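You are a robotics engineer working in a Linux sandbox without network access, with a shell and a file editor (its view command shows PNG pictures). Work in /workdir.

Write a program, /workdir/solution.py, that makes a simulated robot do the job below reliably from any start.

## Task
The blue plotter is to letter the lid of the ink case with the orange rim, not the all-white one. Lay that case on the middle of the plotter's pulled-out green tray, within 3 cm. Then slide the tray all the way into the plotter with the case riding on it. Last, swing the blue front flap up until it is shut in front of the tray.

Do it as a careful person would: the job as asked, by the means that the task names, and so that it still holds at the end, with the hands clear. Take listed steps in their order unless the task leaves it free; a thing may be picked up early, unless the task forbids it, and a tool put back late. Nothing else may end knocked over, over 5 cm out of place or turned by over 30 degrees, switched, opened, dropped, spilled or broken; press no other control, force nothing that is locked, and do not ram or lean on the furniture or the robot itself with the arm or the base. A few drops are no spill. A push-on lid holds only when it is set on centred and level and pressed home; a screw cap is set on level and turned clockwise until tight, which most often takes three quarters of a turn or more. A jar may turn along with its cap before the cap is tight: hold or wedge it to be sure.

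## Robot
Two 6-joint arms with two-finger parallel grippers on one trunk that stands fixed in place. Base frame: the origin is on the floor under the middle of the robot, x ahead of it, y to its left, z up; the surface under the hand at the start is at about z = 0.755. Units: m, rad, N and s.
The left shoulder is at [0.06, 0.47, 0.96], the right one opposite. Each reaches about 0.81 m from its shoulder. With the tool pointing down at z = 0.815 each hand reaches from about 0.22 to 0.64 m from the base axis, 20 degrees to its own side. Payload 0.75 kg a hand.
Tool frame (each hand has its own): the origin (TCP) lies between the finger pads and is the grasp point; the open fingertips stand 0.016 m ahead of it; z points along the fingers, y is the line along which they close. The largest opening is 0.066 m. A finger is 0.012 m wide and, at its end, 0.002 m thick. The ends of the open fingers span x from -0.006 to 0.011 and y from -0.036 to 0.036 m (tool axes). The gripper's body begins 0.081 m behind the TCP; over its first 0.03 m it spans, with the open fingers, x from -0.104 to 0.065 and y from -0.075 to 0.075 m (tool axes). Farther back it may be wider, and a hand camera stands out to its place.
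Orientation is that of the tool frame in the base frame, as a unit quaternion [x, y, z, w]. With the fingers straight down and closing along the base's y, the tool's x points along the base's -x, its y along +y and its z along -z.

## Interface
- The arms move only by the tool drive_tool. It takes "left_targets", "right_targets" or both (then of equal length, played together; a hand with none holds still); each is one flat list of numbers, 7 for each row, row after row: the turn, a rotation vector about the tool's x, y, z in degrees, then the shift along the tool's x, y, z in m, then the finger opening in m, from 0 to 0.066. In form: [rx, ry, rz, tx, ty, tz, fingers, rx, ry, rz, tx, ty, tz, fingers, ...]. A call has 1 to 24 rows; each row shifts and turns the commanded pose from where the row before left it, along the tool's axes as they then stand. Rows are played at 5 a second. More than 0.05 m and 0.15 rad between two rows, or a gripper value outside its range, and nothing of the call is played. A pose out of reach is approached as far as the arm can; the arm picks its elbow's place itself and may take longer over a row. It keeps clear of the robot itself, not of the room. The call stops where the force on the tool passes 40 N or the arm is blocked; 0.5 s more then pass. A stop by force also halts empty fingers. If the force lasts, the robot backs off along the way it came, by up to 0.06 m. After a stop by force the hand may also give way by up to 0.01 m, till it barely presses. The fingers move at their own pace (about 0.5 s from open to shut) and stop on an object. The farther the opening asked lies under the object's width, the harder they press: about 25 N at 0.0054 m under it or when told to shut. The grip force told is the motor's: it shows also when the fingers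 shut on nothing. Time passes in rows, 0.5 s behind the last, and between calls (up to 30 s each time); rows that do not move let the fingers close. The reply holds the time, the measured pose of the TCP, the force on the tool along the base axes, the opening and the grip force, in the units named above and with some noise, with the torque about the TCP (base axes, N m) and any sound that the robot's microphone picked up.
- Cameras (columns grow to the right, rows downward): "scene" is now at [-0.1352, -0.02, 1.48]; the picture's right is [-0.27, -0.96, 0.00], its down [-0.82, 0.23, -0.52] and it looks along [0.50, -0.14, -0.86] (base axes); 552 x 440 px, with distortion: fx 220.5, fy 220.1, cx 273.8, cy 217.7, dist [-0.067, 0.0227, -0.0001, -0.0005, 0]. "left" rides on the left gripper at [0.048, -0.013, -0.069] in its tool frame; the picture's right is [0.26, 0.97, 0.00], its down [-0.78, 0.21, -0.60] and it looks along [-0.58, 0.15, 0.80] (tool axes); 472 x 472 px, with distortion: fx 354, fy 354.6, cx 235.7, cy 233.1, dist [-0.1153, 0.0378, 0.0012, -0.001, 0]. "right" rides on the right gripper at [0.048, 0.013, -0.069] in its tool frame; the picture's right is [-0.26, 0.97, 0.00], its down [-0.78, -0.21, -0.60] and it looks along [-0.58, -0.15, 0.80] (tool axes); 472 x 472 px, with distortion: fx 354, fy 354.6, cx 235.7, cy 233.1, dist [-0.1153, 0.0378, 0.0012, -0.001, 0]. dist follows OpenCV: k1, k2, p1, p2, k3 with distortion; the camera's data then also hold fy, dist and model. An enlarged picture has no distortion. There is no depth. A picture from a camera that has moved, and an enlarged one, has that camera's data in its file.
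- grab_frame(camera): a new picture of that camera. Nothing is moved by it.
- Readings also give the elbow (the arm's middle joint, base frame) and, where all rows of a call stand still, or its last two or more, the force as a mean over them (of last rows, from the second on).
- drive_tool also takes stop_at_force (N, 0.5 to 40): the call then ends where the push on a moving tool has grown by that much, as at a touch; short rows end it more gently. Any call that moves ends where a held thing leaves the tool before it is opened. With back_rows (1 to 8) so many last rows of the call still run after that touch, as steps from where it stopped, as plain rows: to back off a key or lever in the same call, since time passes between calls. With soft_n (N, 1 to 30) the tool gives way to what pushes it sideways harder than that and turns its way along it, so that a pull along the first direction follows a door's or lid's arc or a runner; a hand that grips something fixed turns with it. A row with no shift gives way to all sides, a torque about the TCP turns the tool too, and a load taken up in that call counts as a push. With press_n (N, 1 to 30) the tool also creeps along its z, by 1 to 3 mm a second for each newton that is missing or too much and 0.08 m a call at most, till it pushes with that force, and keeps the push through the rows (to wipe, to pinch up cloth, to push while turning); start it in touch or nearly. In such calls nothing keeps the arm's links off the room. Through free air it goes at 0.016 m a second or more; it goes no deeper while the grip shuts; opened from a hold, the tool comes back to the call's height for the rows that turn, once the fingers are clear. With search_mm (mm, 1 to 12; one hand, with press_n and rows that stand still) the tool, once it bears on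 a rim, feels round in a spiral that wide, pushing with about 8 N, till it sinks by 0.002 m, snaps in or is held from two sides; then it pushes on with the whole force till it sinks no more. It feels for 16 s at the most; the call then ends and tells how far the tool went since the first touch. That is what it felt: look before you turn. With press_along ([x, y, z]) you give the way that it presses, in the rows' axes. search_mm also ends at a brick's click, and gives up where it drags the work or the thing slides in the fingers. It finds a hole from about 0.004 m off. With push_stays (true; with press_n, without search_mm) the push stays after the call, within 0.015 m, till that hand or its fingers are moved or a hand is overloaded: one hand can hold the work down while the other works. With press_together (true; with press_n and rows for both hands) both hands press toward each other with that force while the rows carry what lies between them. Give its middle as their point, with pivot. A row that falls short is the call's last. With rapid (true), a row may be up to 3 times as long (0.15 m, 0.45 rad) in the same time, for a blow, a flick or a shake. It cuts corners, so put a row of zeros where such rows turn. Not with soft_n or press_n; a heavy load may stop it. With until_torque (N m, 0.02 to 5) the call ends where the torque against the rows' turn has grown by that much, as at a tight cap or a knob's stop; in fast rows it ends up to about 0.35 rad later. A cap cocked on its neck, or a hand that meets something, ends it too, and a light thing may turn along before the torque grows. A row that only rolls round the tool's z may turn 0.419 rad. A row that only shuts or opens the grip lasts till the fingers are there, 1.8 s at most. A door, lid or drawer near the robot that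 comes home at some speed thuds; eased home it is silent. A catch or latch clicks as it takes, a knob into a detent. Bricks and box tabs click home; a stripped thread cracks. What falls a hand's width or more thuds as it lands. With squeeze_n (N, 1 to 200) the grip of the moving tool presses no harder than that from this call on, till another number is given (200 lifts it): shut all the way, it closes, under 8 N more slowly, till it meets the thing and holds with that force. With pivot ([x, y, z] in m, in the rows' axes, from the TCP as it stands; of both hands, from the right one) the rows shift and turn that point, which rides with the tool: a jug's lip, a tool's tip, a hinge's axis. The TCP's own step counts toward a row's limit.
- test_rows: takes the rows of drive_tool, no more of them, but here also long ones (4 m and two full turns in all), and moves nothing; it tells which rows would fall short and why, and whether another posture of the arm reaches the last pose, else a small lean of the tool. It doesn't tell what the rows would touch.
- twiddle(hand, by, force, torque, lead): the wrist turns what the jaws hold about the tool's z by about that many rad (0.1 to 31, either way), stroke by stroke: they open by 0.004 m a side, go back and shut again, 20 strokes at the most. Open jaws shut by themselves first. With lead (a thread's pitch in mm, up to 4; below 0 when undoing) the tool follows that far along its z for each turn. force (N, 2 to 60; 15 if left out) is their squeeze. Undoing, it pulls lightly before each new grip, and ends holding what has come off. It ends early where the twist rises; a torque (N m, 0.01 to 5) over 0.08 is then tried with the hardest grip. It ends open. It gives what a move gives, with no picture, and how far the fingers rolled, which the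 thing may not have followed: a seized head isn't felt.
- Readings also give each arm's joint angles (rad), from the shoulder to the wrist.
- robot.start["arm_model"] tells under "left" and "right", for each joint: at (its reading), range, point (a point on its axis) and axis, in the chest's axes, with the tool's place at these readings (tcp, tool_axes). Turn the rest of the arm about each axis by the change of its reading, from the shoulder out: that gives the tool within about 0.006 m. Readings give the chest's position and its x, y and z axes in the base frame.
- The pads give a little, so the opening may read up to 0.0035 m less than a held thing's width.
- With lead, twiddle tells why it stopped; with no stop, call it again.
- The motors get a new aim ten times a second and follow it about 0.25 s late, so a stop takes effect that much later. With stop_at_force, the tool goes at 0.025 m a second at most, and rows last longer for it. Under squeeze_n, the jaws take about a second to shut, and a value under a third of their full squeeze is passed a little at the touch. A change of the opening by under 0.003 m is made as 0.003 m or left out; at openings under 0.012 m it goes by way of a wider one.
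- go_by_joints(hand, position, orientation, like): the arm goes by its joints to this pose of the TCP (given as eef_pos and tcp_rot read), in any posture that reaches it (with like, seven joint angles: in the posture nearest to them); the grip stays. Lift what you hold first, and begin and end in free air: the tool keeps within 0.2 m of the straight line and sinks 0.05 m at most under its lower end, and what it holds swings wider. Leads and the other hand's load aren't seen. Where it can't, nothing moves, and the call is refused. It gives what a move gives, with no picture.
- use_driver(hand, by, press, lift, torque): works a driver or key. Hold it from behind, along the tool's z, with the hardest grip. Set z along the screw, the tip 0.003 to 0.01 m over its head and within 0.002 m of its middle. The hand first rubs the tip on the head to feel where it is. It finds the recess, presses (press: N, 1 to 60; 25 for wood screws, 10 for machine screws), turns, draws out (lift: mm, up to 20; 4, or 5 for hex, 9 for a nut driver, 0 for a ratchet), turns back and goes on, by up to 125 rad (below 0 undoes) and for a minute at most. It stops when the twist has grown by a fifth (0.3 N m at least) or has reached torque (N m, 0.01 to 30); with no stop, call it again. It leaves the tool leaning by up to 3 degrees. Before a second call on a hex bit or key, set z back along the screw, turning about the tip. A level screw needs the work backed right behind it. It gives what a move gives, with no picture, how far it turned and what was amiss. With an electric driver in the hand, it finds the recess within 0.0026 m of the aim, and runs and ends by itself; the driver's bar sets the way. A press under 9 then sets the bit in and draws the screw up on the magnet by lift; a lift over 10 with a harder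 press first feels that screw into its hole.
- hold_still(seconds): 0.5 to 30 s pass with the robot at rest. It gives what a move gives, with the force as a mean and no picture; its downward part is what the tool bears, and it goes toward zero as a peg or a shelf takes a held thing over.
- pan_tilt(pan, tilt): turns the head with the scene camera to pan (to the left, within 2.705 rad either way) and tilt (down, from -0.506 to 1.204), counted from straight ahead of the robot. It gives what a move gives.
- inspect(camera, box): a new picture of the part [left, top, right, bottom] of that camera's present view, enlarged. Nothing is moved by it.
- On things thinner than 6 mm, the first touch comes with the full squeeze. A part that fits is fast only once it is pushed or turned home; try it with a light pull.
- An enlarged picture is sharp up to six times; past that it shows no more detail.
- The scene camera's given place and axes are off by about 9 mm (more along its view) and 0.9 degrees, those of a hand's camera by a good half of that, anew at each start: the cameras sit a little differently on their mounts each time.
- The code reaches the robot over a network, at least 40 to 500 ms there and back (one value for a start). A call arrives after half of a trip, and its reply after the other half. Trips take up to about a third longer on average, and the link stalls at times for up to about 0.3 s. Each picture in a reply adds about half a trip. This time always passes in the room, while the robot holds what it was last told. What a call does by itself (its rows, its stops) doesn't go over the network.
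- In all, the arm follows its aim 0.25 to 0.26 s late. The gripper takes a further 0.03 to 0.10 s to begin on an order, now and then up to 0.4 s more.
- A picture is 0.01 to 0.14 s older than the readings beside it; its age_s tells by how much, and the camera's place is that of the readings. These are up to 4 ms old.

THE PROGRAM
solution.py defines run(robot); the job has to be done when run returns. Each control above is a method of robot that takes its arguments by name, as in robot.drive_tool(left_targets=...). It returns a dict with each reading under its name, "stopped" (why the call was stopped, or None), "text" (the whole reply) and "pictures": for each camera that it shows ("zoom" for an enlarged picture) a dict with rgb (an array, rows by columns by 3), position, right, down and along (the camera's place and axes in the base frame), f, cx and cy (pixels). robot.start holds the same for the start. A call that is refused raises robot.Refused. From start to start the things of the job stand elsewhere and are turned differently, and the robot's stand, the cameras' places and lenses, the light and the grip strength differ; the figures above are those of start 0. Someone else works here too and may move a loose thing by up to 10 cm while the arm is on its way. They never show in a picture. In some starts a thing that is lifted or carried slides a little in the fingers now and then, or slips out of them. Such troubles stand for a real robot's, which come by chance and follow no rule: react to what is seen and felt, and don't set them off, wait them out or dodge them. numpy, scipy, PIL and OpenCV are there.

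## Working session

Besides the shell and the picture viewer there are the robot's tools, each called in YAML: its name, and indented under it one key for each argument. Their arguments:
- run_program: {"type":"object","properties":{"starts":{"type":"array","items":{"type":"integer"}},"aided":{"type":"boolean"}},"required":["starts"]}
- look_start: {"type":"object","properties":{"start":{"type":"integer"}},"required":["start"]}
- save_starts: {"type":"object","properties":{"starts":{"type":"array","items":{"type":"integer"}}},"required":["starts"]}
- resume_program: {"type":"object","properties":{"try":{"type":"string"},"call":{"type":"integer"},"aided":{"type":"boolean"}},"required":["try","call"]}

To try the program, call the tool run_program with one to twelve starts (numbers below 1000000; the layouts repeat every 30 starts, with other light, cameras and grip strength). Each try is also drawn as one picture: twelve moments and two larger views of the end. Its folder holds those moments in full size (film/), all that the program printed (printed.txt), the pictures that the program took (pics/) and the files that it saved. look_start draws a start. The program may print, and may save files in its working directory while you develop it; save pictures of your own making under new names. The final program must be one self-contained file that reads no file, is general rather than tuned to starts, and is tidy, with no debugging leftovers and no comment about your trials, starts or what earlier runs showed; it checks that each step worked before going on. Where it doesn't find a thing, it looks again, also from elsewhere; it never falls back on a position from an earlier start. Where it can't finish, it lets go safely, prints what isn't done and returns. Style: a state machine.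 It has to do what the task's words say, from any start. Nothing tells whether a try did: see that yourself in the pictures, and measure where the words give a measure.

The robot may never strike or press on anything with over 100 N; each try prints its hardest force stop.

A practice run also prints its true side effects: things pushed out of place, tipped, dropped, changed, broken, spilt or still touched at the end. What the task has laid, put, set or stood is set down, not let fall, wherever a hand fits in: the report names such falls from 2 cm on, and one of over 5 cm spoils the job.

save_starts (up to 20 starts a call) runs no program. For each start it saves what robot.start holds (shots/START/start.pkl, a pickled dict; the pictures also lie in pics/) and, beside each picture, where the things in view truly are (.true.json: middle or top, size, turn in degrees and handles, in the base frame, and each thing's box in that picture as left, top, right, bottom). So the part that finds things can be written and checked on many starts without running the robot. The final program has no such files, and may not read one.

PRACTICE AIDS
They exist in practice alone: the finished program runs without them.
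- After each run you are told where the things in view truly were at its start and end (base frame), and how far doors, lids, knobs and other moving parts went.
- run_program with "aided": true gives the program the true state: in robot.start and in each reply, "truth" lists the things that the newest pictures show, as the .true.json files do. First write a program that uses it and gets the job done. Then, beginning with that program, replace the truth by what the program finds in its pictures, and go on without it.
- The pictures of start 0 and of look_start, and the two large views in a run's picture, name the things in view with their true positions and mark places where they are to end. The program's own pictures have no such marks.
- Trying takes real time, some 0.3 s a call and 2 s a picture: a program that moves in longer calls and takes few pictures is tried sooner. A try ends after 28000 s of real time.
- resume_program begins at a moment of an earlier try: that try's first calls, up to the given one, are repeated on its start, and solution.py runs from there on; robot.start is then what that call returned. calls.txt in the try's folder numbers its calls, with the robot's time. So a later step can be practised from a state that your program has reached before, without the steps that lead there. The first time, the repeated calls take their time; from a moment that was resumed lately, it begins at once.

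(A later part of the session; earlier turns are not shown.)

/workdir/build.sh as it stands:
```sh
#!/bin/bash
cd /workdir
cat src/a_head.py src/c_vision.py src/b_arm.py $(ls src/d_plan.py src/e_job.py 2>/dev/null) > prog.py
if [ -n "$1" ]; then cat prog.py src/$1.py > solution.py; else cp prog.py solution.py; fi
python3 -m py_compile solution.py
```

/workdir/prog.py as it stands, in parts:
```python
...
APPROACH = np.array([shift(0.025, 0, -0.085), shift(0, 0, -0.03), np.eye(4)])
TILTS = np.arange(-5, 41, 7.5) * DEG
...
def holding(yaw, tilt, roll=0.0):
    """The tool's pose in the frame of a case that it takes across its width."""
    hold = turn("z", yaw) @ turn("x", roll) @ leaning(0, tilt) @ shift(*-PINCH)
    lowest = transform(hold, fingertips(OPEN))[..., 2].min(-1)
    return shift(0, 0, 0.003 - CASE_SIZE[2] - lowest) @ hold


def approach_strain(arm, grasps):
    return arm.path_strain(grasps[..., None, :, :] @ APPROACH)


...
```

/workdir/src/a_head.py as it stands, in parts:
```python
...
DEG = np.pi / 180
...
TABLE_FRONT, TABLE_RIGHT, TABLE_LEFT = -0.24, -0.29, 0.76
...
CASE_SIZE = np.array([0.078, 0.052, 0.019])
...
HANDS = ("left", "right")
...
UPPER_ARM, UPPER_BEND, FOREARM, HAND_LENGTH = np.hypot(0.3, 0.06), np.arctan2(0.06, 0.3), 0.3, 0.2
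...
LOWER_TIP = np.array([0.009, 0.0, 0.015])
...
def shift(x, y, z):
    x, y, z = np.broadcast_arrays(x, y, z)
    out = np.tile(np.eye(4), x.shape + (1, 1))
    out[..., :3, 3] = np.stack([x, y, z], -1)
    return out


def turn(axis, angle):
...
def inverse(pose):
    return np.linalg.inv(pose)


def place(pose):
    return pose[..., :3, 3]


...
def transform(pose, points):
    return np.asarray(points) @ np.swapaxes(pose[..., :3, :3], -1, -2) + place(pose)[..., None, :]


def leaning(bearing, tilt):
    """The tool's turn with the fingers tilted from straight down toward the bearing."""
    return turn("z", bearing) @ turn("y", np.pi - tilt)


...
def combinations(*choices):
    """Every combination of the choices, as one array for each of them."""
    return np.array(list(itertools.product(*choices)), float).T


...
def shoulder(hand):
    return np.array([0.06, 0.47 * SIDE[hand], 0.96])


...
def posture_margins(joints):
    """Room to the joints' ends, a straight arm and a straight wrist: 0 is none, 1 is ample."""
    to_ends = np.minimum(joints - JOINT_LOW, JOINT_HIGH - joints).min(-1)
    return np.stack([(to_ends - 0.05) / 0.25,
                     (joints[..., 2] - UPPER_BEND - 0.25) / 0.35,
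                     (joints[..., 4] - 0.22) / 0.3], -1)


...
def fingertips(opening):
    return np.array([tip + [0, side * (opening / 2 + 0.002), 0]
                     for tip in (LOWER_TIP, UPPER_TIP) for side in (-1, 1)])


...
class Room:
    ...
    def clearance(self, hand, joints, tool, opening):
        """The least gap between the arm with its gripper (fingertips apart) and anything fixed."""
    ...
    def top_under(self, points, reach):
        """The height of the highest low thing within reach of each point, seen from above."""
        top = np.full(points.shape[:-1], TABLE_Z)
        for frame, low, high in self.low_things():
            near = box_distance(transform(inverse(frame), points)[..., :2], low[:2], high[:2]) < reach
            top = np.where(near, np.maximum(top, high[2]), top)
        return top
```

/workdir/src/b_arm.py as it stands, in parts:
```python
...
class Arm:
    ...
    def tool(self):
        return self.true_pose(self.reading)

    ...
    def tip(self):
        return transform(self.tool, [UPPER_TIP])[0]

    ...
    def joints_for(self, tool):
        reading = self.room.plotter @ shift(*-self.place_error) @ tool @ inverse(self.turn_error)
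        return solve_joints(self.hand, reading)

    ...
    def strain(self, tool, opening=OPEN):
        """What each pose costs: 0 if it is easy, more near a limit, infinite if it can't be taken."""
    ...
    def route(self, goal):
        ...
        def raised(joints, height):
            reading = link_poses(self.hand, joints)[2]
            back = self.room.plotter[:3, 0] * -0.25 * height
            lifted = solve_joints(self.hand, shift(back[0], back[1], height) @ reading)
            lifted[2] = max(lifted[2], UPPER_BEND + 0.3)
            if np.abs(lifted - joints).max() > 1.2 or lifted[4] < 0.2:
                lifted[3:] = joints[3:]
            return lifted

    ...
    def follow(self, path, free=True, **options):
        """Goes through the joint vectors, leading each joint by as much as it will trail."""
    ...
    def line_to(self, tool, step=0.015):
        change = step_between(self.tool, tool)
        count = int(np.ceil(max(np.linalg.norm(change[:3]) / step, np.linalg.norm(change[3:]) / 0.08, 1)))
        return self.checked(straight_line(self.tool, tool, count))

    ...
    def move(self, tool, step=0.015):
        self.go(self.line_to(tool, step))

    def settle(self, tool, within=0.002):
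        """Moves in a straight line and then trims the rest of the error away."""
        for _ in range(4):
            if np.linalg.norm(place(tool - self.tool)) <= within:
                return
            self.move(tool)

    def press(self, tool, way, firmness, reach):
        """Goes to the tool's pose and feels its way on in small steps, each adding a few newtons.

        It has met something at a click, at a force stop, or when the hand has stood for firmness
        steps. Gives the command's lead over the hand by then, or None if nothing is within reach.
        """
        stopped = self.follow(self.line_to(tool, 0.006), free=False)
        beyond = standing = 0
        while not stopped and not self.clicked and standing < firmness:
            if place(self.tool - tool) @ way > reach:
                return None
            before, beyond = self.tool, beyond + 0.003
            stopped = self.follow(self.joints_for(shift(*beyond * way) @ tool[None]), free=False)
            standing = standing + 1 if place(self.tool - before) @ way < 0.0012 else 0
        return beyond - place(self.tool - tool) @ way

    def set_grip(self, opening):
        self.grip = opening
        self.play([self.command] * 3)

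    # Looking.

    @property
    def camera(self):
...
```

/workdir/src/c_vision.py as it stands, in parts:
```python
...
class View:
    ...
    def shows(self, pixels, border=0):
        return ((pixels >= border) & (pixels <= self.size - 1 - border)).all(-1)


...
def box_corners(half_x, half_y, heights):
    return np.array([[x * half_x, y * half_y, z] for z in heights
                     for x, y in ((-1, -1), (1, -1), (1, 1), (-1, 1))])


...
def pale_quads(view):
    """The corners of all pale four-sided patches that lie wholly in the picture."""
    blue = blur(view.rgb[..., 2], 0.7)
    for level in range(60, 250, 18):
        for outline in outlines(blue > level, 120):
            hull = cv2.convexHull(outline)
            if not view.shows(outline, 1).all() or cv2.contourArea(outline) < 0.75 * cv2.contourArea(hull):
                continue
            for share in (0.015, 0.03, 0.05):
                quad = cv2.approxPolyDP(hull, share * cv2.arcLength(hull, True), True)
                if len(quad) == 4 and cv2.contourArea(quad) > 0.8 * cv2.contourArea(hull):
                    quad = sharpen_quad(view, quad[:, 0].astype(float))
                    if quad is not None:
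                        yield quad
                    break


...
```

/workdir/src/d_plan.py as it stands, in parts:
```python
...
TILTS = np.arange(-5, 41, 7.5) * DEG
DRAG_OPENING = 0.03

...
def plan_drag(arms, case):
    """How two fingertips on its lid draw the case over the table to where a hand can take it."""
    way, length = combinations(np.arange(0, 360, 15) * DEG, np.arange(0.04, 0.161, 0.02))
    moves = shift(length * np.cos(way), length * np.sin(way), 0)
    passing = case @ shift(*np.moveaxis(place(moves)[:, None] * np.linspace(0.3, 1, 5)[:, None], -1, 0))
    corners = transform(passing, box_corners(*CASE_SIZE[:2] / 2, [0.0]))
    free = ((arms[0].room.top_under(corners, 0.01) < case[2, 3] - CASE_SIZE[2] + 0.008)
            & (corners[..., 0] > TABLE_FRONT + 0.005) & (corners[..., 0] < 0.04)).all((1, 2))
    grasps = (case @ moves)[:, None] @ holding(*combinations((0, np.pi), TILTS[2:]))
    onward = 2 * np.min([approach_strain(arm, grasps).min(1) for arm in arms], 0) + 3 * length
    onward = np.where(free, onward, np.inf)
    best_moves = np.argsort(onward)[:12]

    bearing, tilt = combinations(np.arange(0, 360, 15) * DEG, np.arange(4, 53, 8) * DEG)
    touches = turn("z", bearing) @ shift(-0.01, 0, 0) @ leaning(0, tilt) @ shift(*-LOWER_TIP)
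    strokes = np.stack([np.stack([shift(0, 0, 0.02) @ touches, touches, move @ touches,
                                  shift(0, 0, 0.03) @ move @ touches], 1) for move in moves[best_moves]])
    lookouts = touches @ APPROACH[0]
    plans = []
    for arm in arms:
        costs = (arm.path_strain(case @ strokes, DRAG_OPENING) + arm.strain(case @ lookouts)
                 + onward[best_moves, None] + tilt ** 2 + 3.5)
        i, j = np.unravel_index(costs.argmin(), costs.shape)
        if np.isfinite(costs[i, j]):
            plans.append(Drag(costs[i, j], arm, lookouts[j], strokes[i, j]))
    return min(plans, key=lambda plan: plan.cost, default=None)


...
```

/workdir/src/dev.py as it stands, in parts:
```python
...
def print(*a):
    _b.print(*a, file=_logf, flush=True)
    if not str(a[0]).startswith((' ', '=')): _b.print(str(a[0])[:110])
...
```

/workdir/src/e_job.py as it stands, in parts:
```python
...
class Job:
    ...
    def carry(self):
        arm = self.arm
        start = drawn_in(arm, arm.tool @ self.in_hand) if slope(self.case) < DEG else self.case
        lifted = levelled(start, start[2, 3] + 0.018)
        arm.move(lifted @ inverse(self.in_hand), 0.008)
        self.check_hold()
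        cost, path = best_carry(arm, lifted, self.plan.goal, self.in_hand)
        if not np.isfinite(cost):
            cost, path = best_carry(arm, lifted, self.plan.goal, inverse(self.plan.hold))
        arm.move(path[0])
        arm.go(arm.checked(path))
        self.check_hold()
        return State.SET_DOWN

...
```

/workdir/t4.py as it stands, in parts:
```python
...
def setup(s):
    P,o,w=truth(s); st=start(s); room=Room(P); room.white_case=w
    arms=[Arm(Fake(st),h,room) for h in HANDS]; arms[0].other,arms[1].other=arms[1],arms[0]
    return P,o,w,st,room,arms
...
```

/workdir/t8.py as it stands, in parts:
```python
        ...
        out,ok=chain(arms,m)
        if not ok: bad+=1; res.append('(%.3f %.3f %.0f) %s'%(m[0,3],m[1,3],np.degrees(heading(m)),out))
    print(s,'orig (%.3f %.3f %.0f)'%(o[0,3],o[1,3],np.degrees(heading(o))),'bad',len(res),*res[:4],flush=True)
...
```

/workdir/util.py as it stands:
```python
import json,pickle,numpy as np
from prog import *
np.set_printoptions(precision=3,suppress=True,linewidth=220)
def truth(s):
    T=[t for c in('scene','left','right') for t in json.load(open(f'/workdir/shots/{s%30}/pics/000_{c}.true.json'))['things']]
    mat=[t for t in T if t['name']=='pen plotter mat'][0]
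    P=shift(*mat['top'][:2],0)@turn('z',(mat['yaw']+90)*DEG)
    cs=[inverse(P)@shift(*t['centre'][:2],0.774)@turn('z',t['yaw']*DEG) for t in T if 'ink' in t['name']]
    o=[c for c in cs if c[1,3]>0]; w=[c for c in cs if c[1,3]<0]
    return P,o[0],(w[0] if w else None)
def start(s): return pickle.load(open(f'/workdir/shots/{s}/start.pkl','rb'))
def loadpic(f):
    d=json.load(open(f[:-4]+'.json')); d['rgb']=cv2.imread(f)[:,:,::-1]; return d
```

View /workdir/v/m1.png

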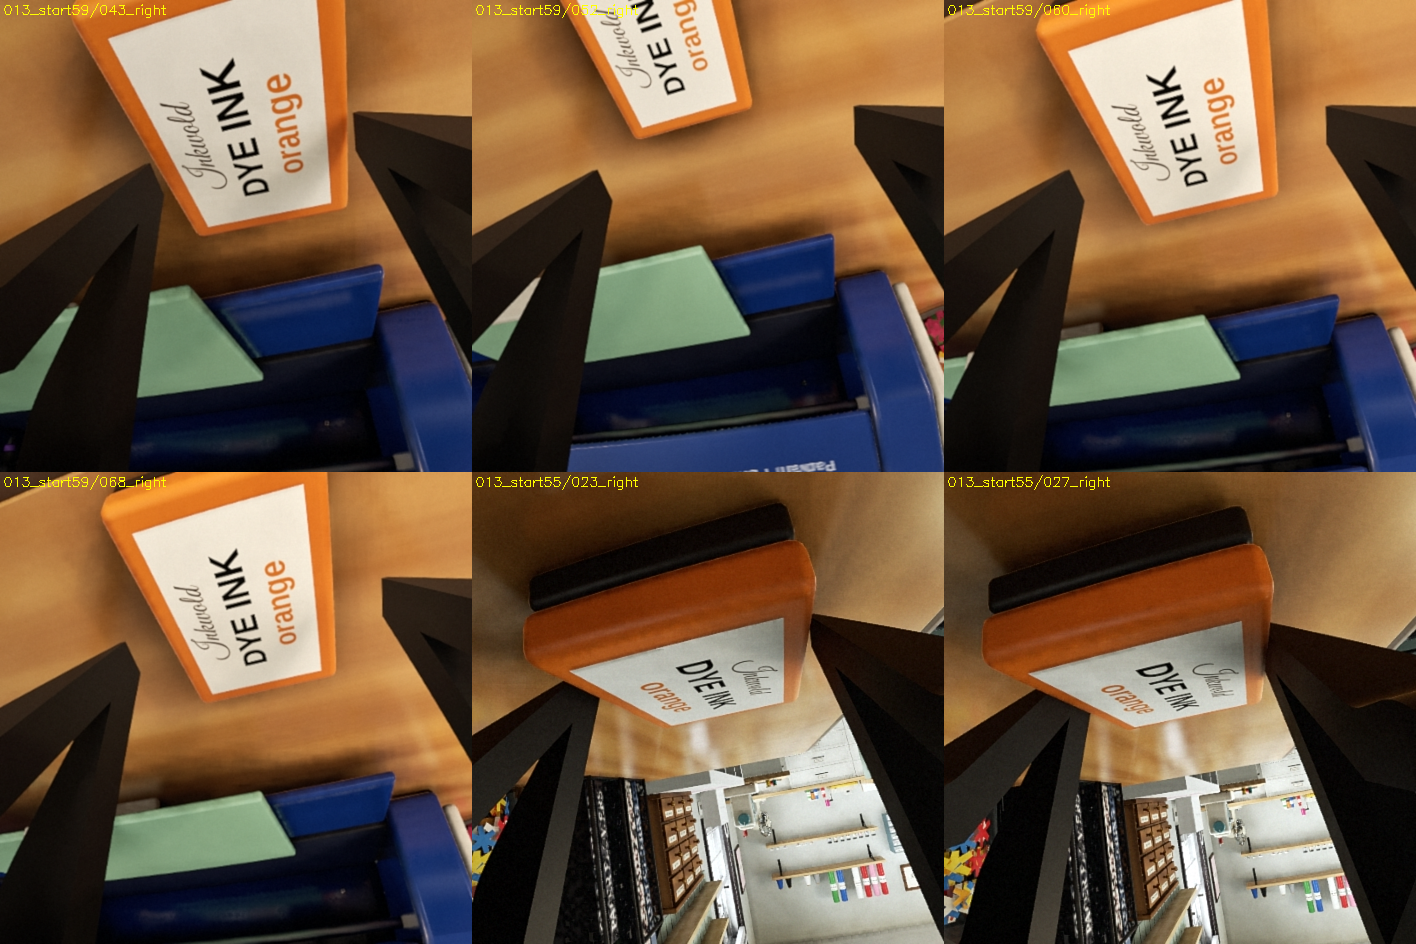

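```bash
cd /workdir && cat t4.py | head -40; cat > t11.py <<'E'
from t4 import *
for s in range(30):
    P,o,w,st,room,arms=setup(s)
    print(s,[ (a.hand[0],np.delete(st[a.hand+'_joint angles'],2)[:3].round(2)) for a in arms])
E
python3 t11.py
```

```text
from util import *
import time,sys
class Fake:
    def __init__(s,st): s.start=st
def setup(s):
    P,o,w=truth(s); st=start(s); room=Room(P); room.white_case=w
    arms=[Arm(Fake(st),h,room) for h in HANDS]; arms[0].other,arms[1].other=arms[1],arms[0]
    return P,o,w,st,room,arms
if __name__=='__main__':
  for s in (map(int,sys.argv[1:]) if len(sys.argv)>1 else range(30)):
    P,o,w,st,room,arms=setup(s)
    t=time.time(); pl=plan_next_move(arms,o); t=time.time()-t
    def d(pl):
        if pl is None: return 'NONE'
        if isinstance(pl,Drag): return '%s DRAG c%.2f tilt%.0f len %.3f'%(pl.arm.hand,pl.cost,180-np.degrees(slope(pl.stroke[1])),np.linalg.norm(place(pl.stroke[2]-pl.stroke[1])))
        g=pl.grasp; z=g[:3,2]
        return '%s c%.2f tilt%.0f roll%.0f goal(%.3f %.3f %.0f)'%(pl.arm.hand,pl.cost,np.degrees(np.arcsin(-pl.hold[2,0])),np.degrees(np.arcsin(g[2,1])),*pl.goal[:2,3],np.degrees(heading(pl.goal@pl.hold@turn('y',np.pi))))
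    out=d(pl)
    for k in range(3):
        if pl is None: break
        if isinstance(pl,Drag):
            dv=place(pl.stroke[2]-pl.stroke[1]); o=o@shift(*dv)
        elif pl.goal[2,3]<0.79: o=pl.goal
        else: break
        pl=plan_next_move(arms,o); out+=' -> '+d(pl)
    pass
    sn=plan_stance([pl.arm,pl.arm.other] if pl else arms); room.tray_out=True
    ds='NONE' if sn is None else '%s push b%.0f t%.0f flap b%.0f t%.0f y%.2f'%(sn.arm.hand,np.degrees(np.arctan2(sn.push_leans[0,1,2],sn.push_leans[0,0,2])),180-np.degrees(slope(sn.push_leans[0])),np.degrees(np.arctan2(sn.flap_lean[1,2],sn.flap_lean[0,2])),180-np.degrees(slope(sn.flap_lean)),sn.flap_y)
    eye=np.array(st['pictures']['scene']['position'])
    rj=[place(link_poses(a.hand,resting_joints(a,eye))[2]) for a in arms]
    print(s,'%.1fs'%t,out,'|',ds)
0 [('l', array([0.95, 0.52, 1.15])), ('r', array([0.63, 0.22, 1.53]))]
1 [('l', array([0.88, 0.16, 1.35])), ('r', array([1.05, 0.28, 1.22]))]
2 [('l', array([ 0.36, -0.36,  2.03])), ('r', array([1.13, 0.75, 0.64]))]
3 [('l', array([1.14, 0.78, 0.56])), ('r', array([ 0.34, -0.34,  1.91]))]
4 [('l', array([0.28, 0.23, 1.5 ])), ('r', array([1.08, 0.46, 0.99]))]
5 [('l', array([-0.62,  0.05,  1.68])), ('r', array([0.68, 0.03, 1.47]))]
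6 [('l', array([-0.62,  0.05,  1.71])), ('r', array([0.88, 0.18, 1.31]))]
7 [('l', array([0.66, 0.24, 1.49])), ('r', array([1.06, 0.31, 1.08]))]
8 [('l', array([1.07, 0.4 , 1.01])), ('r', array([0.57, 0.04, 1.61]))]
9 [('l', array([0.93, 0.39, 1.16])), ('r', array([1.04, 0.16, 1.31]))]
10 [('l', array([1.02, 0.92, 0.43])), ('r', array([ 0.21, -0.39,  2.21]))]
11 [('l', array([1.06, 0.34, 1.03])), ('r', array([0.88, 0.13, 1.45]))]
12 [('l', array([0.92, 0.34, 1.26])), ('r', array([0.88, 0.15, 1.47]))]
13 [('l', array([-1.55,  0.04,  1.79])), ('r', array([1.15, 0.85, 0.57]))]
14 [('l', array([0.52, 0.24, 1.47])), ('r', array([0.92, 0.35, 1.33]))]
15 [('l', array([0.9 , 0.24, 1.3 ])), ('r', array([0.88, 0.13, 1.44]))]
16 [('l', array([ 0.  , -0.89,  2.75])), ('r', array([-0.  , -0.91,  2.75]))]
17 [('l', array([ 0.15, -0.1 ,  1.72])), ('r', array([1.14, 0.75, 0.75]))]
18 [('l', array([0.95, 0.5 , 1.07])), ('r', array([0.87, 0.1 , 1.41]))]
19 [('l', array([1.16, 0.96, 0.36])), ('r', array([ 0.47, -0.37,  1.96]))]
20 [('l', array([-0.6 ,  0.06,  1.73])), ('r', array([0.68, 0.  , 1.47]))]
21 [('l', array([0.87, 0.12, 1.42])), ('r', array([1.04, 0.2 , 1.28]))]
22 [('l', array([1.05, 0.22, 1.27])), ('r', array([0.88, 0.15, 1.34]))]
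23 [('l', array([1.15, 0.81, 0.65])), ('r', array([ 0.23, -0.12,  1.86]))]
24 [('l', array([-0.27,  0.04,  1.61])), ('r', array([ 0.27, -0.35,  1.91]))]
25 [('l', array([1.15, 0.82, 0.62])), ('r', array([ 0.52, -0.27,  1.9 ]))]
26 [('l', array([-0.6 ,  0.04,  1.66])), ('r', array([0.46, 0.13, 1.57]))]
27 [('l', array([1.13, 0.7 , 0.84])), ('r', array([ 0.24, -0.4 ,  1.95]))]
28 [('l', array([1.02, 0.88, 0.52])), ('r', array([ 0.43, -0.34,  2.07]))]
29 [('l', array([1.14, 0.76, 0.73])), ('r', array([ 0.28, -0.33,  2.02]))]
```

```bash
cd /workdir && for f in t5 t6 t7 t9 t10; do echo "## $f"; head -30 $f.py; done
```

```text
## t5
from t4 import *
P,o,w,st,room,arms=setup(5)
room.tray_out=False
arm=arms[1]
print(st['arm_model']['right'])
for te in ((0,0,0),(-1.6,4.2,2.4),(0,-4,0)):
  arm.turn_error=twist(np.r_[0,0,0,np.radians(te)]); print(te)
  for b in (15,25,35):
    for t in (42,50,56):
        T=tip_at(leaning(b*DEG,t*DEG),HANDLE_X+np.array([-0.05,TRAY_TRAVEL,TRAY_TRAVEL+0.015]),0,HANDLE_Z); q=arm.joints_for(T)
        print(b,t,'lift',q[:,1],'bend',q[:,2],'wrist',q[:,4],'clear',room.clearance('right',q,T,0))
## t6
from util import *
import glob
# hand pictures of all starts
for s in range(30):
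    P,o,w=truth(s); st=start(s)
    for h in HANDS:
        v=View(st['pictures'][h],inverse(P))
        out=[]
        for q in pale_quads(v):
            m,c=fit_rectangle(v,q,LABEL_SIZE,lambda p:0.774,(0.012,0.12))
            if m<12: out.append((round(m,1),np.round(place(c-o)*1000).tolist(),np.round(rim_colour(v,c),2).tolist()))
        px=v.project(transform(o,box_corners(*LABEL_SIZE/2,[0])))
        if out or v.shows(px).all(): print(s,h,'vis',v.shows(px).all(),len(out),sorted(out)[:1],sorted(out)[-1:])
## t7
from util import *
import glob,sys
for r in sys.argv[1:]:
  s=int(r.split('start')[1])
  for h in HANDS:
    fs=sorted(glob.glob(f'runs/{r}/pics/*_{h}.png'))
    if len(fs)<3: continue
    st=start(s%30); R=make_pose(st[h+'_eef_pos'],Rotation.from_quat(st[h+'_tcp_rot']).as_matrix())
    vs=[View(loadpic(f)) for f in fs[:4]]; mount=inverse(R)@vs[0].pose
    print(r,h,'single',[np.round(locate_camera([v],mount)*1000,1).tolist() for v in vs[:3]],'acc',[np.round(locate_camera(vs[:k],mount)*1000,1).tolist() for k in (2,3)])
## t9
from util import *
import sys
for f in sys.argv[1:]:
    v=View(loadpic(f)); print(f)
    for q in pale_quads(v):
        miss,c=fit_rectangle(v,q,LABEL_SIZE,lambda c:0.82,(0.03,0.3))
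        print(np.round(q).astype(int).tolist(),round(miss,1),None if c is None else (place(c),rim_colour(v,c)))
## t10
from util import *
import glob,re,sys
rows=[]
for d in sorted(glob.glob('runs/01[0-9]_*')+glob.glob('runs/009_*')):
    s=int(d.split('start')[1]); P,o,w=truth(s)
    for f in sorted(glob.glob(d+'/pics/*.png')):
        if 'scene' in f: continue
        v=View(loadpic(f),inverse(P)); seen=[]
        for q in pale_quads(v):
            if any(np.abs(q.mean(0)-c).max()<4 for c in seen): continue
            miss,c=fit_rectangle(v,q,LABEL_SIZE,lambda c:0.79,(0.03,0.2))
            if miss<5:
                seen.append(q.mean(0))
                kind='white' if c[1,3]<-0.13 and c[0,3]<0 and c[0,3]>-0.3 else 'orange' if -0.3<c[0,3]<0.05 and -0.13<c[1,3]<0.35 else 'other'
                rows.append((kind,f,miss,*place(c),*rim_colour(v,c)))
pickle.dump(rows,open('rims.pkl','wb'))
```

```bash
cd /workdir && cp -r src src_v13 && python3 - <<'E'
import re
def sub(f,a,b):
    s=open(f).read(); assert s.count(a)==1,(f,a,s.count(a)); open(f,'w').write(s.replace(a,b))
sub('src/b_arm.py',"""            lifted[2] = max(lifted[2], UPPER_BEND + 0.3)
""","""            too_straight = max(np.clip(joints[2], UPPER_BEND + 0.3, UPPER_BEND + 0.7) - lifted[2], 0)
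            lifted[1:3] += too_straight * np.array([-0.5, 1])
""")
sub('src/b_arm.py','''        It has met something at a click, at a force stop, or when the hand has stood for firmness
        steps. Gives the command's lead over the hand by then, or None if nothing is within reach.
        """
        stopped = self.follow(self.line_to(tool, 0.006), free=False)
        beyond = standing = 0
        while not stopped and not self.clicked and standing < firmness:
            if place(self.tool - tool) @ way > reach:
                return None
            before, beyond = self.tool, beyond + 0.003
            stopped = self.follow(self.joints_for(shift(*beyond * way) @ tool[None]), free=False)
            standing = standing + 1 if place(self.tool - before) @ way < 0.0012 else 0
        return beyond - place(self.tool - tool) @ way
''','''        It has met something at a click, at a force stop, or when the hand has stood for firmness
        steps or for 4 N of added push for each of them. Gives the command's lead over the hand by
        then, or None if nothing is within reach.
        """
        stopped = self.follow(self.line_to(tool, 0.006), free=False)
        beyond = standing = 0
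        friction = max(-self.force @ way, 0)
        while not stopped and not self.clicked and standing < firmness:
            if place(self.tool - tool) @ way > reach:
                return None
            before, beyond = self.tool, beyond + 0.003
            stopped = self.follow(self.joints_for(shift(*beyond * way) @ tool[None]), free=False)
            if place(self.tool - before) @ way > 0.0012:
                standing, friction = 0, max(friction, -self.force @ way)
            elif -self.force @ way > max(friction, 10) + 4 * firmness:
                break
            else:
                standing += 1
        return beyond - place(self.tool - tool) @ way
''')
sub('src/b_arm.py',"        friction = max(-self.force @ way, 0)\n","        friction = max(-self.force @ way, 10)\n")
sub('src/b_arm.py',"max(friction, 10) + 4","friction + 4")
sub('src/e_job.py',"arm.move(lifted @ inverse(self.in_hand), 0.008)","arm.settle(lifted @ inverse(self.in_hand), 0.006)")
sub('src/c_vision.py','"""The corners of all pale four-sided patches that lie wholly in the picture."""','"""The corners of all pale four-sided patches that lie in the picture, or all but a corner\'s tip."""')
sub('src/c_vision.py',"            if not view.shows(outline, 1).all() or cv2.contourArea(outline) < 0.75 * cv2.contourArea(hull):\n","            cut_off = 1 - view.shows(outline, 1).mean()\n            if cut_off > 0.04 or cv2.contourArea(outline) < 0.75 * cv2.contourArea(hull):\n")
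E
./build.sh dev; python3 t9.py runs/013_start59/pics/0{43,52,60,68}_right.png runs/013_start55/pics/023_right.png
```

```text
runs/013_start59/pics/043_right.png
[[410, 452], [414, 467], [397, 470], [393, 454]] 2.6 (array([ 1.405, -0.997,  0.869]), array([0.44 , 0.504, 0.681], dtype=float32))
[[266, 378], [136, 398], [150, 291], [189, 285]] 46.4 (array([ 0.608, -0.49 ,  0.793]), array([0.215, 0.125, 0.182], dtype=float32))
[[386, 265], [371, 336], [256, 357], [220, 309]] 14.8 (array([ 0.624, -0.432,  0.809]), array([0., 0., 0.]))
[[267, 379], [136, 397], [150, 292], [188, 285]] 47.5 (array([ 0.607, -0.489,  0.793]), array([0.214, 0.128, 0.179], dtype=float32))
[[150, 291], [182, 287], [264, 379], [136, 397]] 51.6 (array([ 0.608, -0.494,  0.792]), array([0.196, 0.114, 0.244], dtype=float32))
[[78, 307], [72, 320], [52, 323], [64, 309]] 10.8 (array([ 0.613, -1.153,  0.539]), array([0.604, 0.55 , 0.534], dtype=float32))
[[329, 172], [330, 203], [276, 212], [283, 202]] 18.0 (array([ 0.791, -0.573,  0.586]), array([0.879, 0.858, 0.831], dtype=float32))
[[329, 176], [330, 202], [315, 206], [304, 206]] 21.3 (array([ 0.862, -0.609,  0.531]), array([0.912, 0.566, 0.356], dtype=float32))
runs/013_start59/pics/052_right.png
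[[279, 333], [112, 363], [128, 268], [229, 245]] 39.7 (array([ 0.568, -0.455,  0.83 ]), array([0.193, 0.142, 0.198], dtype=float32))
[[363, 236], [362, 296], [272, 314], [248, 262]] 10.0 (array([ 0.61 , -0.418,  0.832]), array([0., 0., 0.]))
[[280, 334], [112, 362], [127, 268], [228, 245]] 40.9 (array([ 0.568, -0.456,  0.83 ]), array([0.194, 0.143, 0.189], dtype=float32))
[[363, 235], [362, 295], [279, 312], [249, 262]] 4.2 (array([ 0.612, -0.419,  0.83 ]), array([0., 0., 0.]))
[[420, 221], [407, 236], [392, 228], [403, 221]] 13.1 (array([ 1.13 , -0.651,  0.493]), array([0., 0., 0.]))
[[279, 334], [112, 362], [128, 268], [229, 245]] 40.2 (array([ 0.568, -0.455,  0.83 ]), array([0.194, 0.132, 0.188], dtype=float32))
[[229, 245], [279, 334], [140, 358], [127, 268]] 28.3 (array([ 0.568, -0.452,  0.833]), array([0.332, 0.171, 0.185], dtype=float32))
runs/013_start59/pics/060_right.png
[[297, 377], [105, 406], [115, 341], [259, 314]] 55.5 (array([ 0.555, -0.452,  0.817]), array([0.222, 0.147, 0.226], dtype=float32))
[[297, -3], [319, 191], [209, 216], [123, 51]] 1.6 (array([ 0.535, -0.373,  0.774]), array([0.907, 0.493, 0.176], dtype=float32))
[[294, 372], [104, 408], [115, 341], [259, 314]] 54.3 (array([ 0.556, -0.452,  0.817]), array([0.202, 0.153, 0.231], dtype=float32))
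[[397, 301], [385, 341], [300, 358], [276, 322]] 4.6 (array([ 0.605, -0.419,  0.812]), array([0., 0., 0.]))
[[154, 236], [154, 246], [130, 258], [134, 234]] 15.6 (array([ 0.629, -0.825,  0.519]), array([0., 0., 0.]))
[[297, -3], [319, 191], [209, 216], [123, 51]] 1.6 (array([ 0.535, -0.373,  0.774]), array([0.907, 0.493, 0.176], dtype=float32))
[[297, 377], [105, 406], [115, 341], [258, 314]] 56.3 (array([ 0.555, -0.452,  0.817]), array([0.218, 0.148, 0.227], dtype=float32))
[[297, -2], [319, 191], [209, 216], [123, 51]] 1.5 (array([ 0.535, -0.373,  0.774]), array([0.907, 0.493, 0.176], dtype=float32))
[[293, 371], [102, 408], [121, 340], [259, 314]] 59.6 (array([ 0.557, -0.453,  0.816]), array([0.235, 0.14 , 0.227], dtype=float32))
[[297, -3], [319, 191], [209, 216], [123, 51]] 1.5 (array([ 0.535, -0.373,  0.774]), array([0.907, 0.493, 0.176], dtype=float32))
[[297, -3], [319, 191], [209, 216], [123, 51]] 1.5 (array([ 0.535, -0.373,  0.774]), array([0.907, 0.493, 0.176], dtype=float32))
[[297, -3], [319, 191], [209, 216], [123, 51]] 1.5 (array([ 0.535, -0.373,  0.774]), array([0.907, 0.493, 0.176], dtype=float32))
[[297, -3], [319, 191], [209, 216], [123, 51]] 1.5 (array([ 0.535, -0.373,  0.774]), array([0.907, 0.493, 0.176], dtype=float32))
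[[297, -3], [319, 191], [209, 216], [123, 51]] 1.5 (array([ 0.535, -0.373,  0.774]), array([0.907, 0.493, 0.176], dtype=float32))
runs/013_start59/pics/068_right.png
[[295, 379], [104, 409], [115, 344], [260, 319]] 54.3 (array([ 0.554, -0.45 ,  0.817]), array([0.227, 0.136, 0.234], dtype=float32))
[[303, 11], [321, 198], [212, 222], [131, 61]] 1.5 (array([ 0.535, -0.372,  0.774]), array([0.912, 0.502, 0.175], dtype=float32))
[[293, 375], [104, 410], [115, 344], [260, 319]] 53.5 (array([ 0.554, -0.451,  0.817]), array([0.207, 0.156, 0.228], dtype=float32))
[[400, 302], [371, 350], [301, 362], [276, 327]] 13.4 (array([ 0.604, -0.419,  0.811]), array([0., 0., 0.]))
[[303, 11], [321, 198], [212, 222], [131, 61]] 1.5 (array([ 0.535, -0.372,  0.774]), array([0.912, 0.502, 0.175], dtype=float32))
[[294, 377], [104, 410], [115, 344], [260, 319]] 54.0 (array([ 0.554, -0.45 ,  0.817]), array([0.22 , 0.154, 0.23 ], dtype=float32))
[[303, 11], [321, 198], [212, 222], [131, 61]] 1.5 (array([ 0.535, -0.372,  0.774]), array([0.912, 0.503, 0.175], dtype=float32))
[[297, 381], [104, 408], [115, 344], [260, 318]] 54.8 (array([ 0.554, -0.45 ,  0.818]), array([0.223, 0.134, 0.226], dtype=float32))
[[303, 11], [321, 198], [212, 222], [131, 61]] 1.5 (array([ 0.535, -0.372,  0.774]), array([0.912, 0.502, 0.175], dtype=float32))
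[[303, 11], [321, 198], [212, 222], [131, 61]] 1.5 (array([ 0.535, -0.372,  0.774]), array([0.912, 0.503, 0.175], dtype=float32))
[[303, 11], [321, 198], [212, 222], [131, 61]] 1.5 (array([ 0.535, -0.372,  0.774]), array([0.912, 0.503, 0.175], dtype=float32))
[[303, 11], [321, 198], [212, 222], [131, 61]] 1.5 (array([ 0.535, -0.372,  0.774]), array([0.912, 0.502, 0.175], dtype=float32))
[[303, 11], [321, 198], [212, 222], [131, 61]] 1.5 (array([ 0.535, -0.372,  0.774]), array([0.912, 0.502, 0.175], dtype=float32))
[[312, 163], [318, 166], [320, 198], [291, 203]] 17.5 (array([ 0.717, -0.508,  0.602]), array([0.935, 0.897, 0.833], dtype=float32))
[[303, 11], [315, 135], [173, 145], [131, 61]] 14.1 (array([ 0.534, -0.381,  0.738]), array([0.92 , 0.515, 0.172], dtype=float32))
runs/013_start55/pics/023_right.png
[[206, 441], [192, 459], [187, 459], [193, 442]] 9.4 (array([ 1.427, -0.74 ,  0.972]), array([0.613, 0.584, 0.558], dtype=float32))
[[316, 229], [199, 253], [97, 199], [251, 159]] 20.3 (array([ 0.757, -0.359,  0.761]), array([0.861, 0.697, 0.491], dtype=float32))
[[233, 357], [248, 353], [267, 458], [244, 430]] inf None
[[313, 229], [199, 253], [99, 200], [221, 167]] 22.8 (array([ 0.764, -0.368,  0.755]), array([0.877, 0.681, 0.542], dtype=float32))
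[[431, 395], [438, 394], [447, 414], [436, 415]] inf None
[[248, 354], [266, 457], [247, 442], [232, 355]] inf None
[[233, 355], [246, 355], [267, 456], [248, 443]] inf None
[[405, 349], [320, 355], [307, 326], [398, 309]] 6.6 (array([ 0.944, -0.333,  0.812]), array([0.918, 0.91 , 0.844], dtype=float32))
[[373, 246], [398, 304], [304, 314], [319, 288]] 40.0 (array([ 0.98 , -0.326,  0.774]), array([0.851, 0.79 , 0.683], dtype=float32))
[[411, 330], [368, 338], [356, 318], [402, 310]] 3.1 (array([ 1.024, -0.306,  0.814]), array([0.955, 0.953, 0.854], dtype=float32))
```

```bash
cd /workdir && cat > an4.py <<'E'
from util import *
import glob,re
for d in sorted(glob.glob('runs/*_start*')):
    try: L=open(d+'/log.txt').read().splitlines()
    except: continue
    s=int(d.split('start')[1]); P,o,w=truth(s); last=None; flag=False
    for l in L:
        if l.startswith(('== carry','== drag')): last=None
        m=re.match(r'  find_orange_case -> \((\S+) (\S+) (\S+)\)',l)
        if m:
            p=np.array([float(x) for x in m.groups()])
            if last is not None and p[2]<0.79 and last[2]<0.79 and np.linalg.norm(p-last)>0.04:
                a,b=transform(P,[last,p])
                r=lambda q:min(np.linalg.norm((q-shoulder(h))[:2]) for h in HANDS)
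                print(d,last[:2],p[:2],'moved %.3f'%np.linalg.norm((p-last)[:2]),'shoulder %.3f -> %.3f'%(r(a),r(b)),'axis %.3f -> %.3f'%(np.hypot(*a[:2]),np.hypot(*b[:2])))
            last=p
E
python3 an4.py
```

```text
runs/009_start5 [-0.205  0.212] [-0.188 -0.097] moved 0.309 shoulder 0.585 -> 0.515 axis 0.594 -> 0.364
runs/011_start1 [-0.186  0.299] [-0.158  0.211] moved 0.092 shoulder 0.312 -> 0.393 axis 0.395 -> 0.367
runs/011_start26 [-0.175  0.037] [-0.121  0.047] moved 0.055 shoulder 0.596 -> 0.649 axis 0.466 -> 0.510
runs/011_start5 [-0.192  0.216] [-0.187 -0.062] moved 0.277 shoulder 0.598 -> 0.549 axis 0.603 -> 0.387
runs/011_start5 [-0.182 -0.057] [-0.136 -0.108] moved 0.068 shoulder 0.553 -> 0.498 axis 0.395 -> 0.401
runs/012_start36 [-0.171  0.229] [-0.118  0.262] moved 0.062 shoulder 0.623 -> 0.682 axis 0.626 -> 0.680
runs/012_start36 [-0.111  0.273] [-0.182 -0.062] moved 0.342 shoulder 0.692 -> 0.548 axis 0.694 -> 0.390
runs/012_start39 [-0.206  0.251] [-0.186 -0.063] moved 0.314 shoulder 0.596 -> 0.548 axis 0.628 -> 0.387
runs/012_start42 [-0.104  0.204] [-0.047  0.17 ] moved 0.067 shoulder 0.474 -> 0.540 axis 0.458 -> 0.502
runs/012_start42 [-0.047  0.17 ] [-0.087  0.306] moved 0.143 shoulder 0.540 -> 0.431 axis 0.502 -> 0.519
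runs/012_start47 [-0.128  0.236] [-0.045  0.292] moved 0.101 shoulder 0.339 -> 0.412 axis 0.730 -> 0.826
runs/013_start32 [-0.12   0.181] [-0.086  0.268] moved 0.093 shoulder 0.419 -> 0.506 axis 0.890 -> 0.974
runs/013_start50 [-0.123  0.167] [-0.155 -0.063] moved 0.232 shoulder 0.656 -> 0.544 axis 0.600 -> 0.411
runs/013_start54 [-0.121  0.199] [-0.18   0.095] moved 0.120 shoulder 0.667 -> 0.555 axis 0.626 -> 0.519
runs/013_start54 [-0.152  0.073] [-0.181 -0.005] moved 0.083 shoulder 0.537 -> 0.455 axis 0.534 -> 0.477
runs/013_start59 [-0.121  0.156] [-0.177  0.142] moved 0.058 shoulder 0.530 -> 0.484 axis 0.720 -> 0.662
```

```bash
cd /workdir && python3 - <<'E'
def sub(f,a,b):
    s=open(f).read(); assert s.count(a)==1,(f,a,s.count(a)); open(f,'w').write(s.replace(a,b))
sub('src/d_plan.py',"""    bearing, tilt = combinations(np.arange(0, 360, 15) * DEG, np.arange(4, 53, 8) * DEG)
    touches = turn("z", bearing) @ shift(-0.01, 0, 0) @ leaning(0, tilt) @ shift(*-LOWER_TIP)
""","""    bearing, tilt, back = combinations(np.arange(0, 360, 15) * DEG, np.arange(4, 53, 8) * DEG,
                                       (0.01, 0.018, 0.028))
    touches = turn("z", bearing) @ shift(-back, 0, 0) @ leaning(0, tilt) @ shift(*-LOWER_TIP)
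    tips = transform(touches, fingertips(DRAG_OPENING)[:2])[..., :2]
    on_lid = (np.abs(tips) < CASE_SIZE[:2] / 2 - 0.006).all((1, 2))
    touches, touch_costs = touches[on_lid], (tilt ** 2 + 40 * (back - 0.01))[on_lid]
""")
sub('src/d_plan.py',"onward[best_moves, None] + tilt ** 2 + 3.5","onward[best_moves, None] + touch_costs + 3.5")
sub('src/d_plan.py',"DRAG_OPENING = 0.03","DRAG_OPENING = 0.024")
E
./build.sh dev; sed -i "s/res.append('(%.3f %.3f %.0f) %s'%(m\[0,3\],m\[1,3\],np.degrees(heading(m)),out))/res.append('(%.3f %.3f %.0f r%.3f) %s'%(m[0,3],m[1,3],np.degrees(heading(m)),min(np.linalg.norm((place(P@m)-shoulder(h))[:2]) for h in HANDS),out))/" t8.py; (python3 t8.py 1 20 23 24 > v/a.txt &  python3 t8.py 1 20 25 26 > v/b.txt; wait); cat v/a.txt v/b.txt
```

```text
23 orig (-0.108 0.160 -89) bad 2 (-0.151 0.238 -89 r0.768) ['NONE'] (-0.076 0.244 -89 r0.758) ['NONE']
24 orig (-0.120 0.195 180) bad 5 (-0.102 0.275 180 r0.746) ['NONE'] (-0.077 0.255 180 r0.732) ['NONE'] (-0.126 0.266 180 r0.732) ['NONE'] (-0.056 0.246 180 r0.728) ['NONE']
7 40
25 orig (-0.147 0.220 92) bad 4 (-0.174 0.286 92 r0.759) ['NONE'] (-0.190 0.298 92 r0.775) ['NONE'] (-0.171 0.289 92 r0.761) ['NONE'] (-0.095 0.303 92 r0.763) ['NONE']
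26 orig (-0.127 0.190 92) bad 0
4 40
```

```bash
cd /workdir && cat > t12.py <<'E'
from t4 import *
def why(s,x,y,h):
    P,o,w,st,room,arms=setup(s); arm=arms[1]
    case=shift(x,y,0.774)@turn('z',h*DEG)
    bearing, tilt, back = combinations(np.arange(0, 360, 15) * DEG, np.arange(4, 61, 8) * DEG,(0.01, 0.018, 0.028))
    touches = turn("z", bearing) @ shift(-back, 0, 0) @ leaning(0, tilt) @ shift(*-LOWER_TIP)
    tips = transform(touches, fingertips(DRAG_OPENING)[:2])[..., :2]
    on_lid = (np.abs(tips) < CASE_SIZE[:2] / 2 - 0.006).all((1, 2))
    q=arm.joints_for(case@touches); m=posture_margins(q); gap=room.clearance('right',q,case@touches,DRAG_OPENING)
    k=np.argsort(-np.where(on_lid,np.minimum(m.min(1),gap/0.02),-9))[:3]
    print(s,x,y,h)
    for i in k: print('  b%.0f t%.0f back%.3f'%(bearing[i]/DEG,tilt[i]/DEG,back[i]),m[i],'gap %.3f'%gap[i],q[i],'look',arm.strain((case@touches[i]@APPROACH[0])[None]),'hover',arm.strain((case@shift(0,0,0.02)@touches[i])[None],DRAG_OPENING))
    way, length = combinations(np.arange(0, 360, 15) * DEG, np.arange(0.04, 0.161, 0.02))
    moves = shift(length * np.cos(way), length * np.sin(way), 0)
    passing = case @ shift(*np.moveaxis(place(moves)[:, None] * np.linspace(0.3, 1, 5)[:, None], -1, 0))
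    corners = transform(passing, box_corners(*CASE_SIZE[:2] / 2, [0.0]))
    free = ((arms[0].room.top_under(corners, 0.01) < case[2, 3] - CASE_SIZE[2] + 0.008)
            & (corners[..., 0] > TABLE_FRONT + 0.005) & (corners[..., 0] < 0.04)).all((1, 2))
    grasps = (case @ moves)[:, None] @ holding(*combinations((0, np.pi), TILTS[2:]))
    onward = 2 * np.min([approach_strain(arm, grasps).min(1) for arm in arms], 0) + 3 * length
    print('  free',free.sum(),'graspable',np.isfinite(onward).sum(),'both',(free&np.isfinite(onward)).sum())
for a in ((24,-0.077,0.255,180),(24,-0.126,0.266,180),(24,-0.056,0.246,180),(23,-0.076,0.244,-89),(25,-0.174,0.286,92)): why(*a)
E
python3 t12.py
```

```text
24 -0.077 0.255 180
  b240 t60 back0.010 [0.323 1.66  0.338] gap 0.009 [ 0.635  1.09   1.028 -1.549  0.321  1.741] look [0.082] hover [0.679]
  b270 t52 back0.010 [0.296 1.357 0.42 ] gap 0.008 [ 0.464  1.097  0.922  0.823  0.346 -0.995] look [0.572] hover [0.558]
  b240 t52 back0.010 [0.263 1.308 0.531] gap 0.024 [ 0.623  1.105  0.905 -0.853  0.379  1.045] look [0.397] hover [0.49]
  free 95 graspable 13 both 2
24 -0.126 0.266 180
  b270 t44 back0.018 [0.285 1.118 0.844] gap 0.033 [ 0.558  1.1    0.839  0.35   0.473 -0.479] look [0.499] hover [0.322]
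  b240 t60 back0.010 [0.233 1.522 0.602] gap 0.009 [ 0.725  1.113  0.98  -1.449  0.401  1.684] look [0.009] hover [0.494]
  b270 t52 back0.010 [0.345 1.43  0.203] gap 0.024 [ 0.553  1.085  0.948  0.713  0.281 -0.838] look [inf] hover [0.76]
  free 107 graspable 30 both 4
24 -0.056 0.246 180
  b240 t52 back0.010 [0.353 1.441 0.388] gap 0.017 [ 0.584  1.083  0.952 -0.857  0.337  1.031] look [0.567] hover [0.53]
  b270 t44 back0.018 [0.267 1.091 1.022] gap 0.007 [ 0.432  1.104  0.829  0.499  0.527 -0.7  ] look [0.166] hover [0.34]
  b255 t44 back0.010 [0.263 1.085 0.738] gap 0.009 [ 0.504  1.105  0.827  0.031  0.441 -0.042] look [0.93] hover [0.369]
  free 75 graspable 9 both 1
23 -0.076 0.244 -89
  b180 t44 back0.028 [-0.059  0.615  1.085] gap 0.007 [ 0.193  1.186  0.663 -0.236  0.546  0.33 ] look [0.462] hover [0.958]
  b180 t52 back0.010 [-0.16   0.681  0.503] gap -0.001 [ 0.194  1.211  0.686 -0.392  0.371  0.477] look [inf] hover [1.346]
  b195 t52 back0.010 [-0.152  0.693  0.48 ] gap -0.004 [ 0.116  1.209  0.69   0.367  0.364 -0.446] look [inf] hover [1.365]
  free 97 graspable 13 both 10
25 -0.174 0.286 92
  b0 t52 back0.028 [0.173 1.173 0.347] gap 0.024 [ 0.279  1.128  0.858 -0.641  0.324  0.768] look [0.971] hover [0.771]
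  b15 t52 back0.018 [0.039 0.975 0.26 ] gap 0.024 [ 0.193  1.161  0.789  0.282  0.298 -0.334] look [inf] hover [1.057]
  b0 t60 back0.018 [0.097 1.314 0.001] gap 0.009 [ 0.282  1.147  0.907 -1.329  0.22   1.448] look [0.402] hover [1.474]
  free 100 graspable 42 both 28
```

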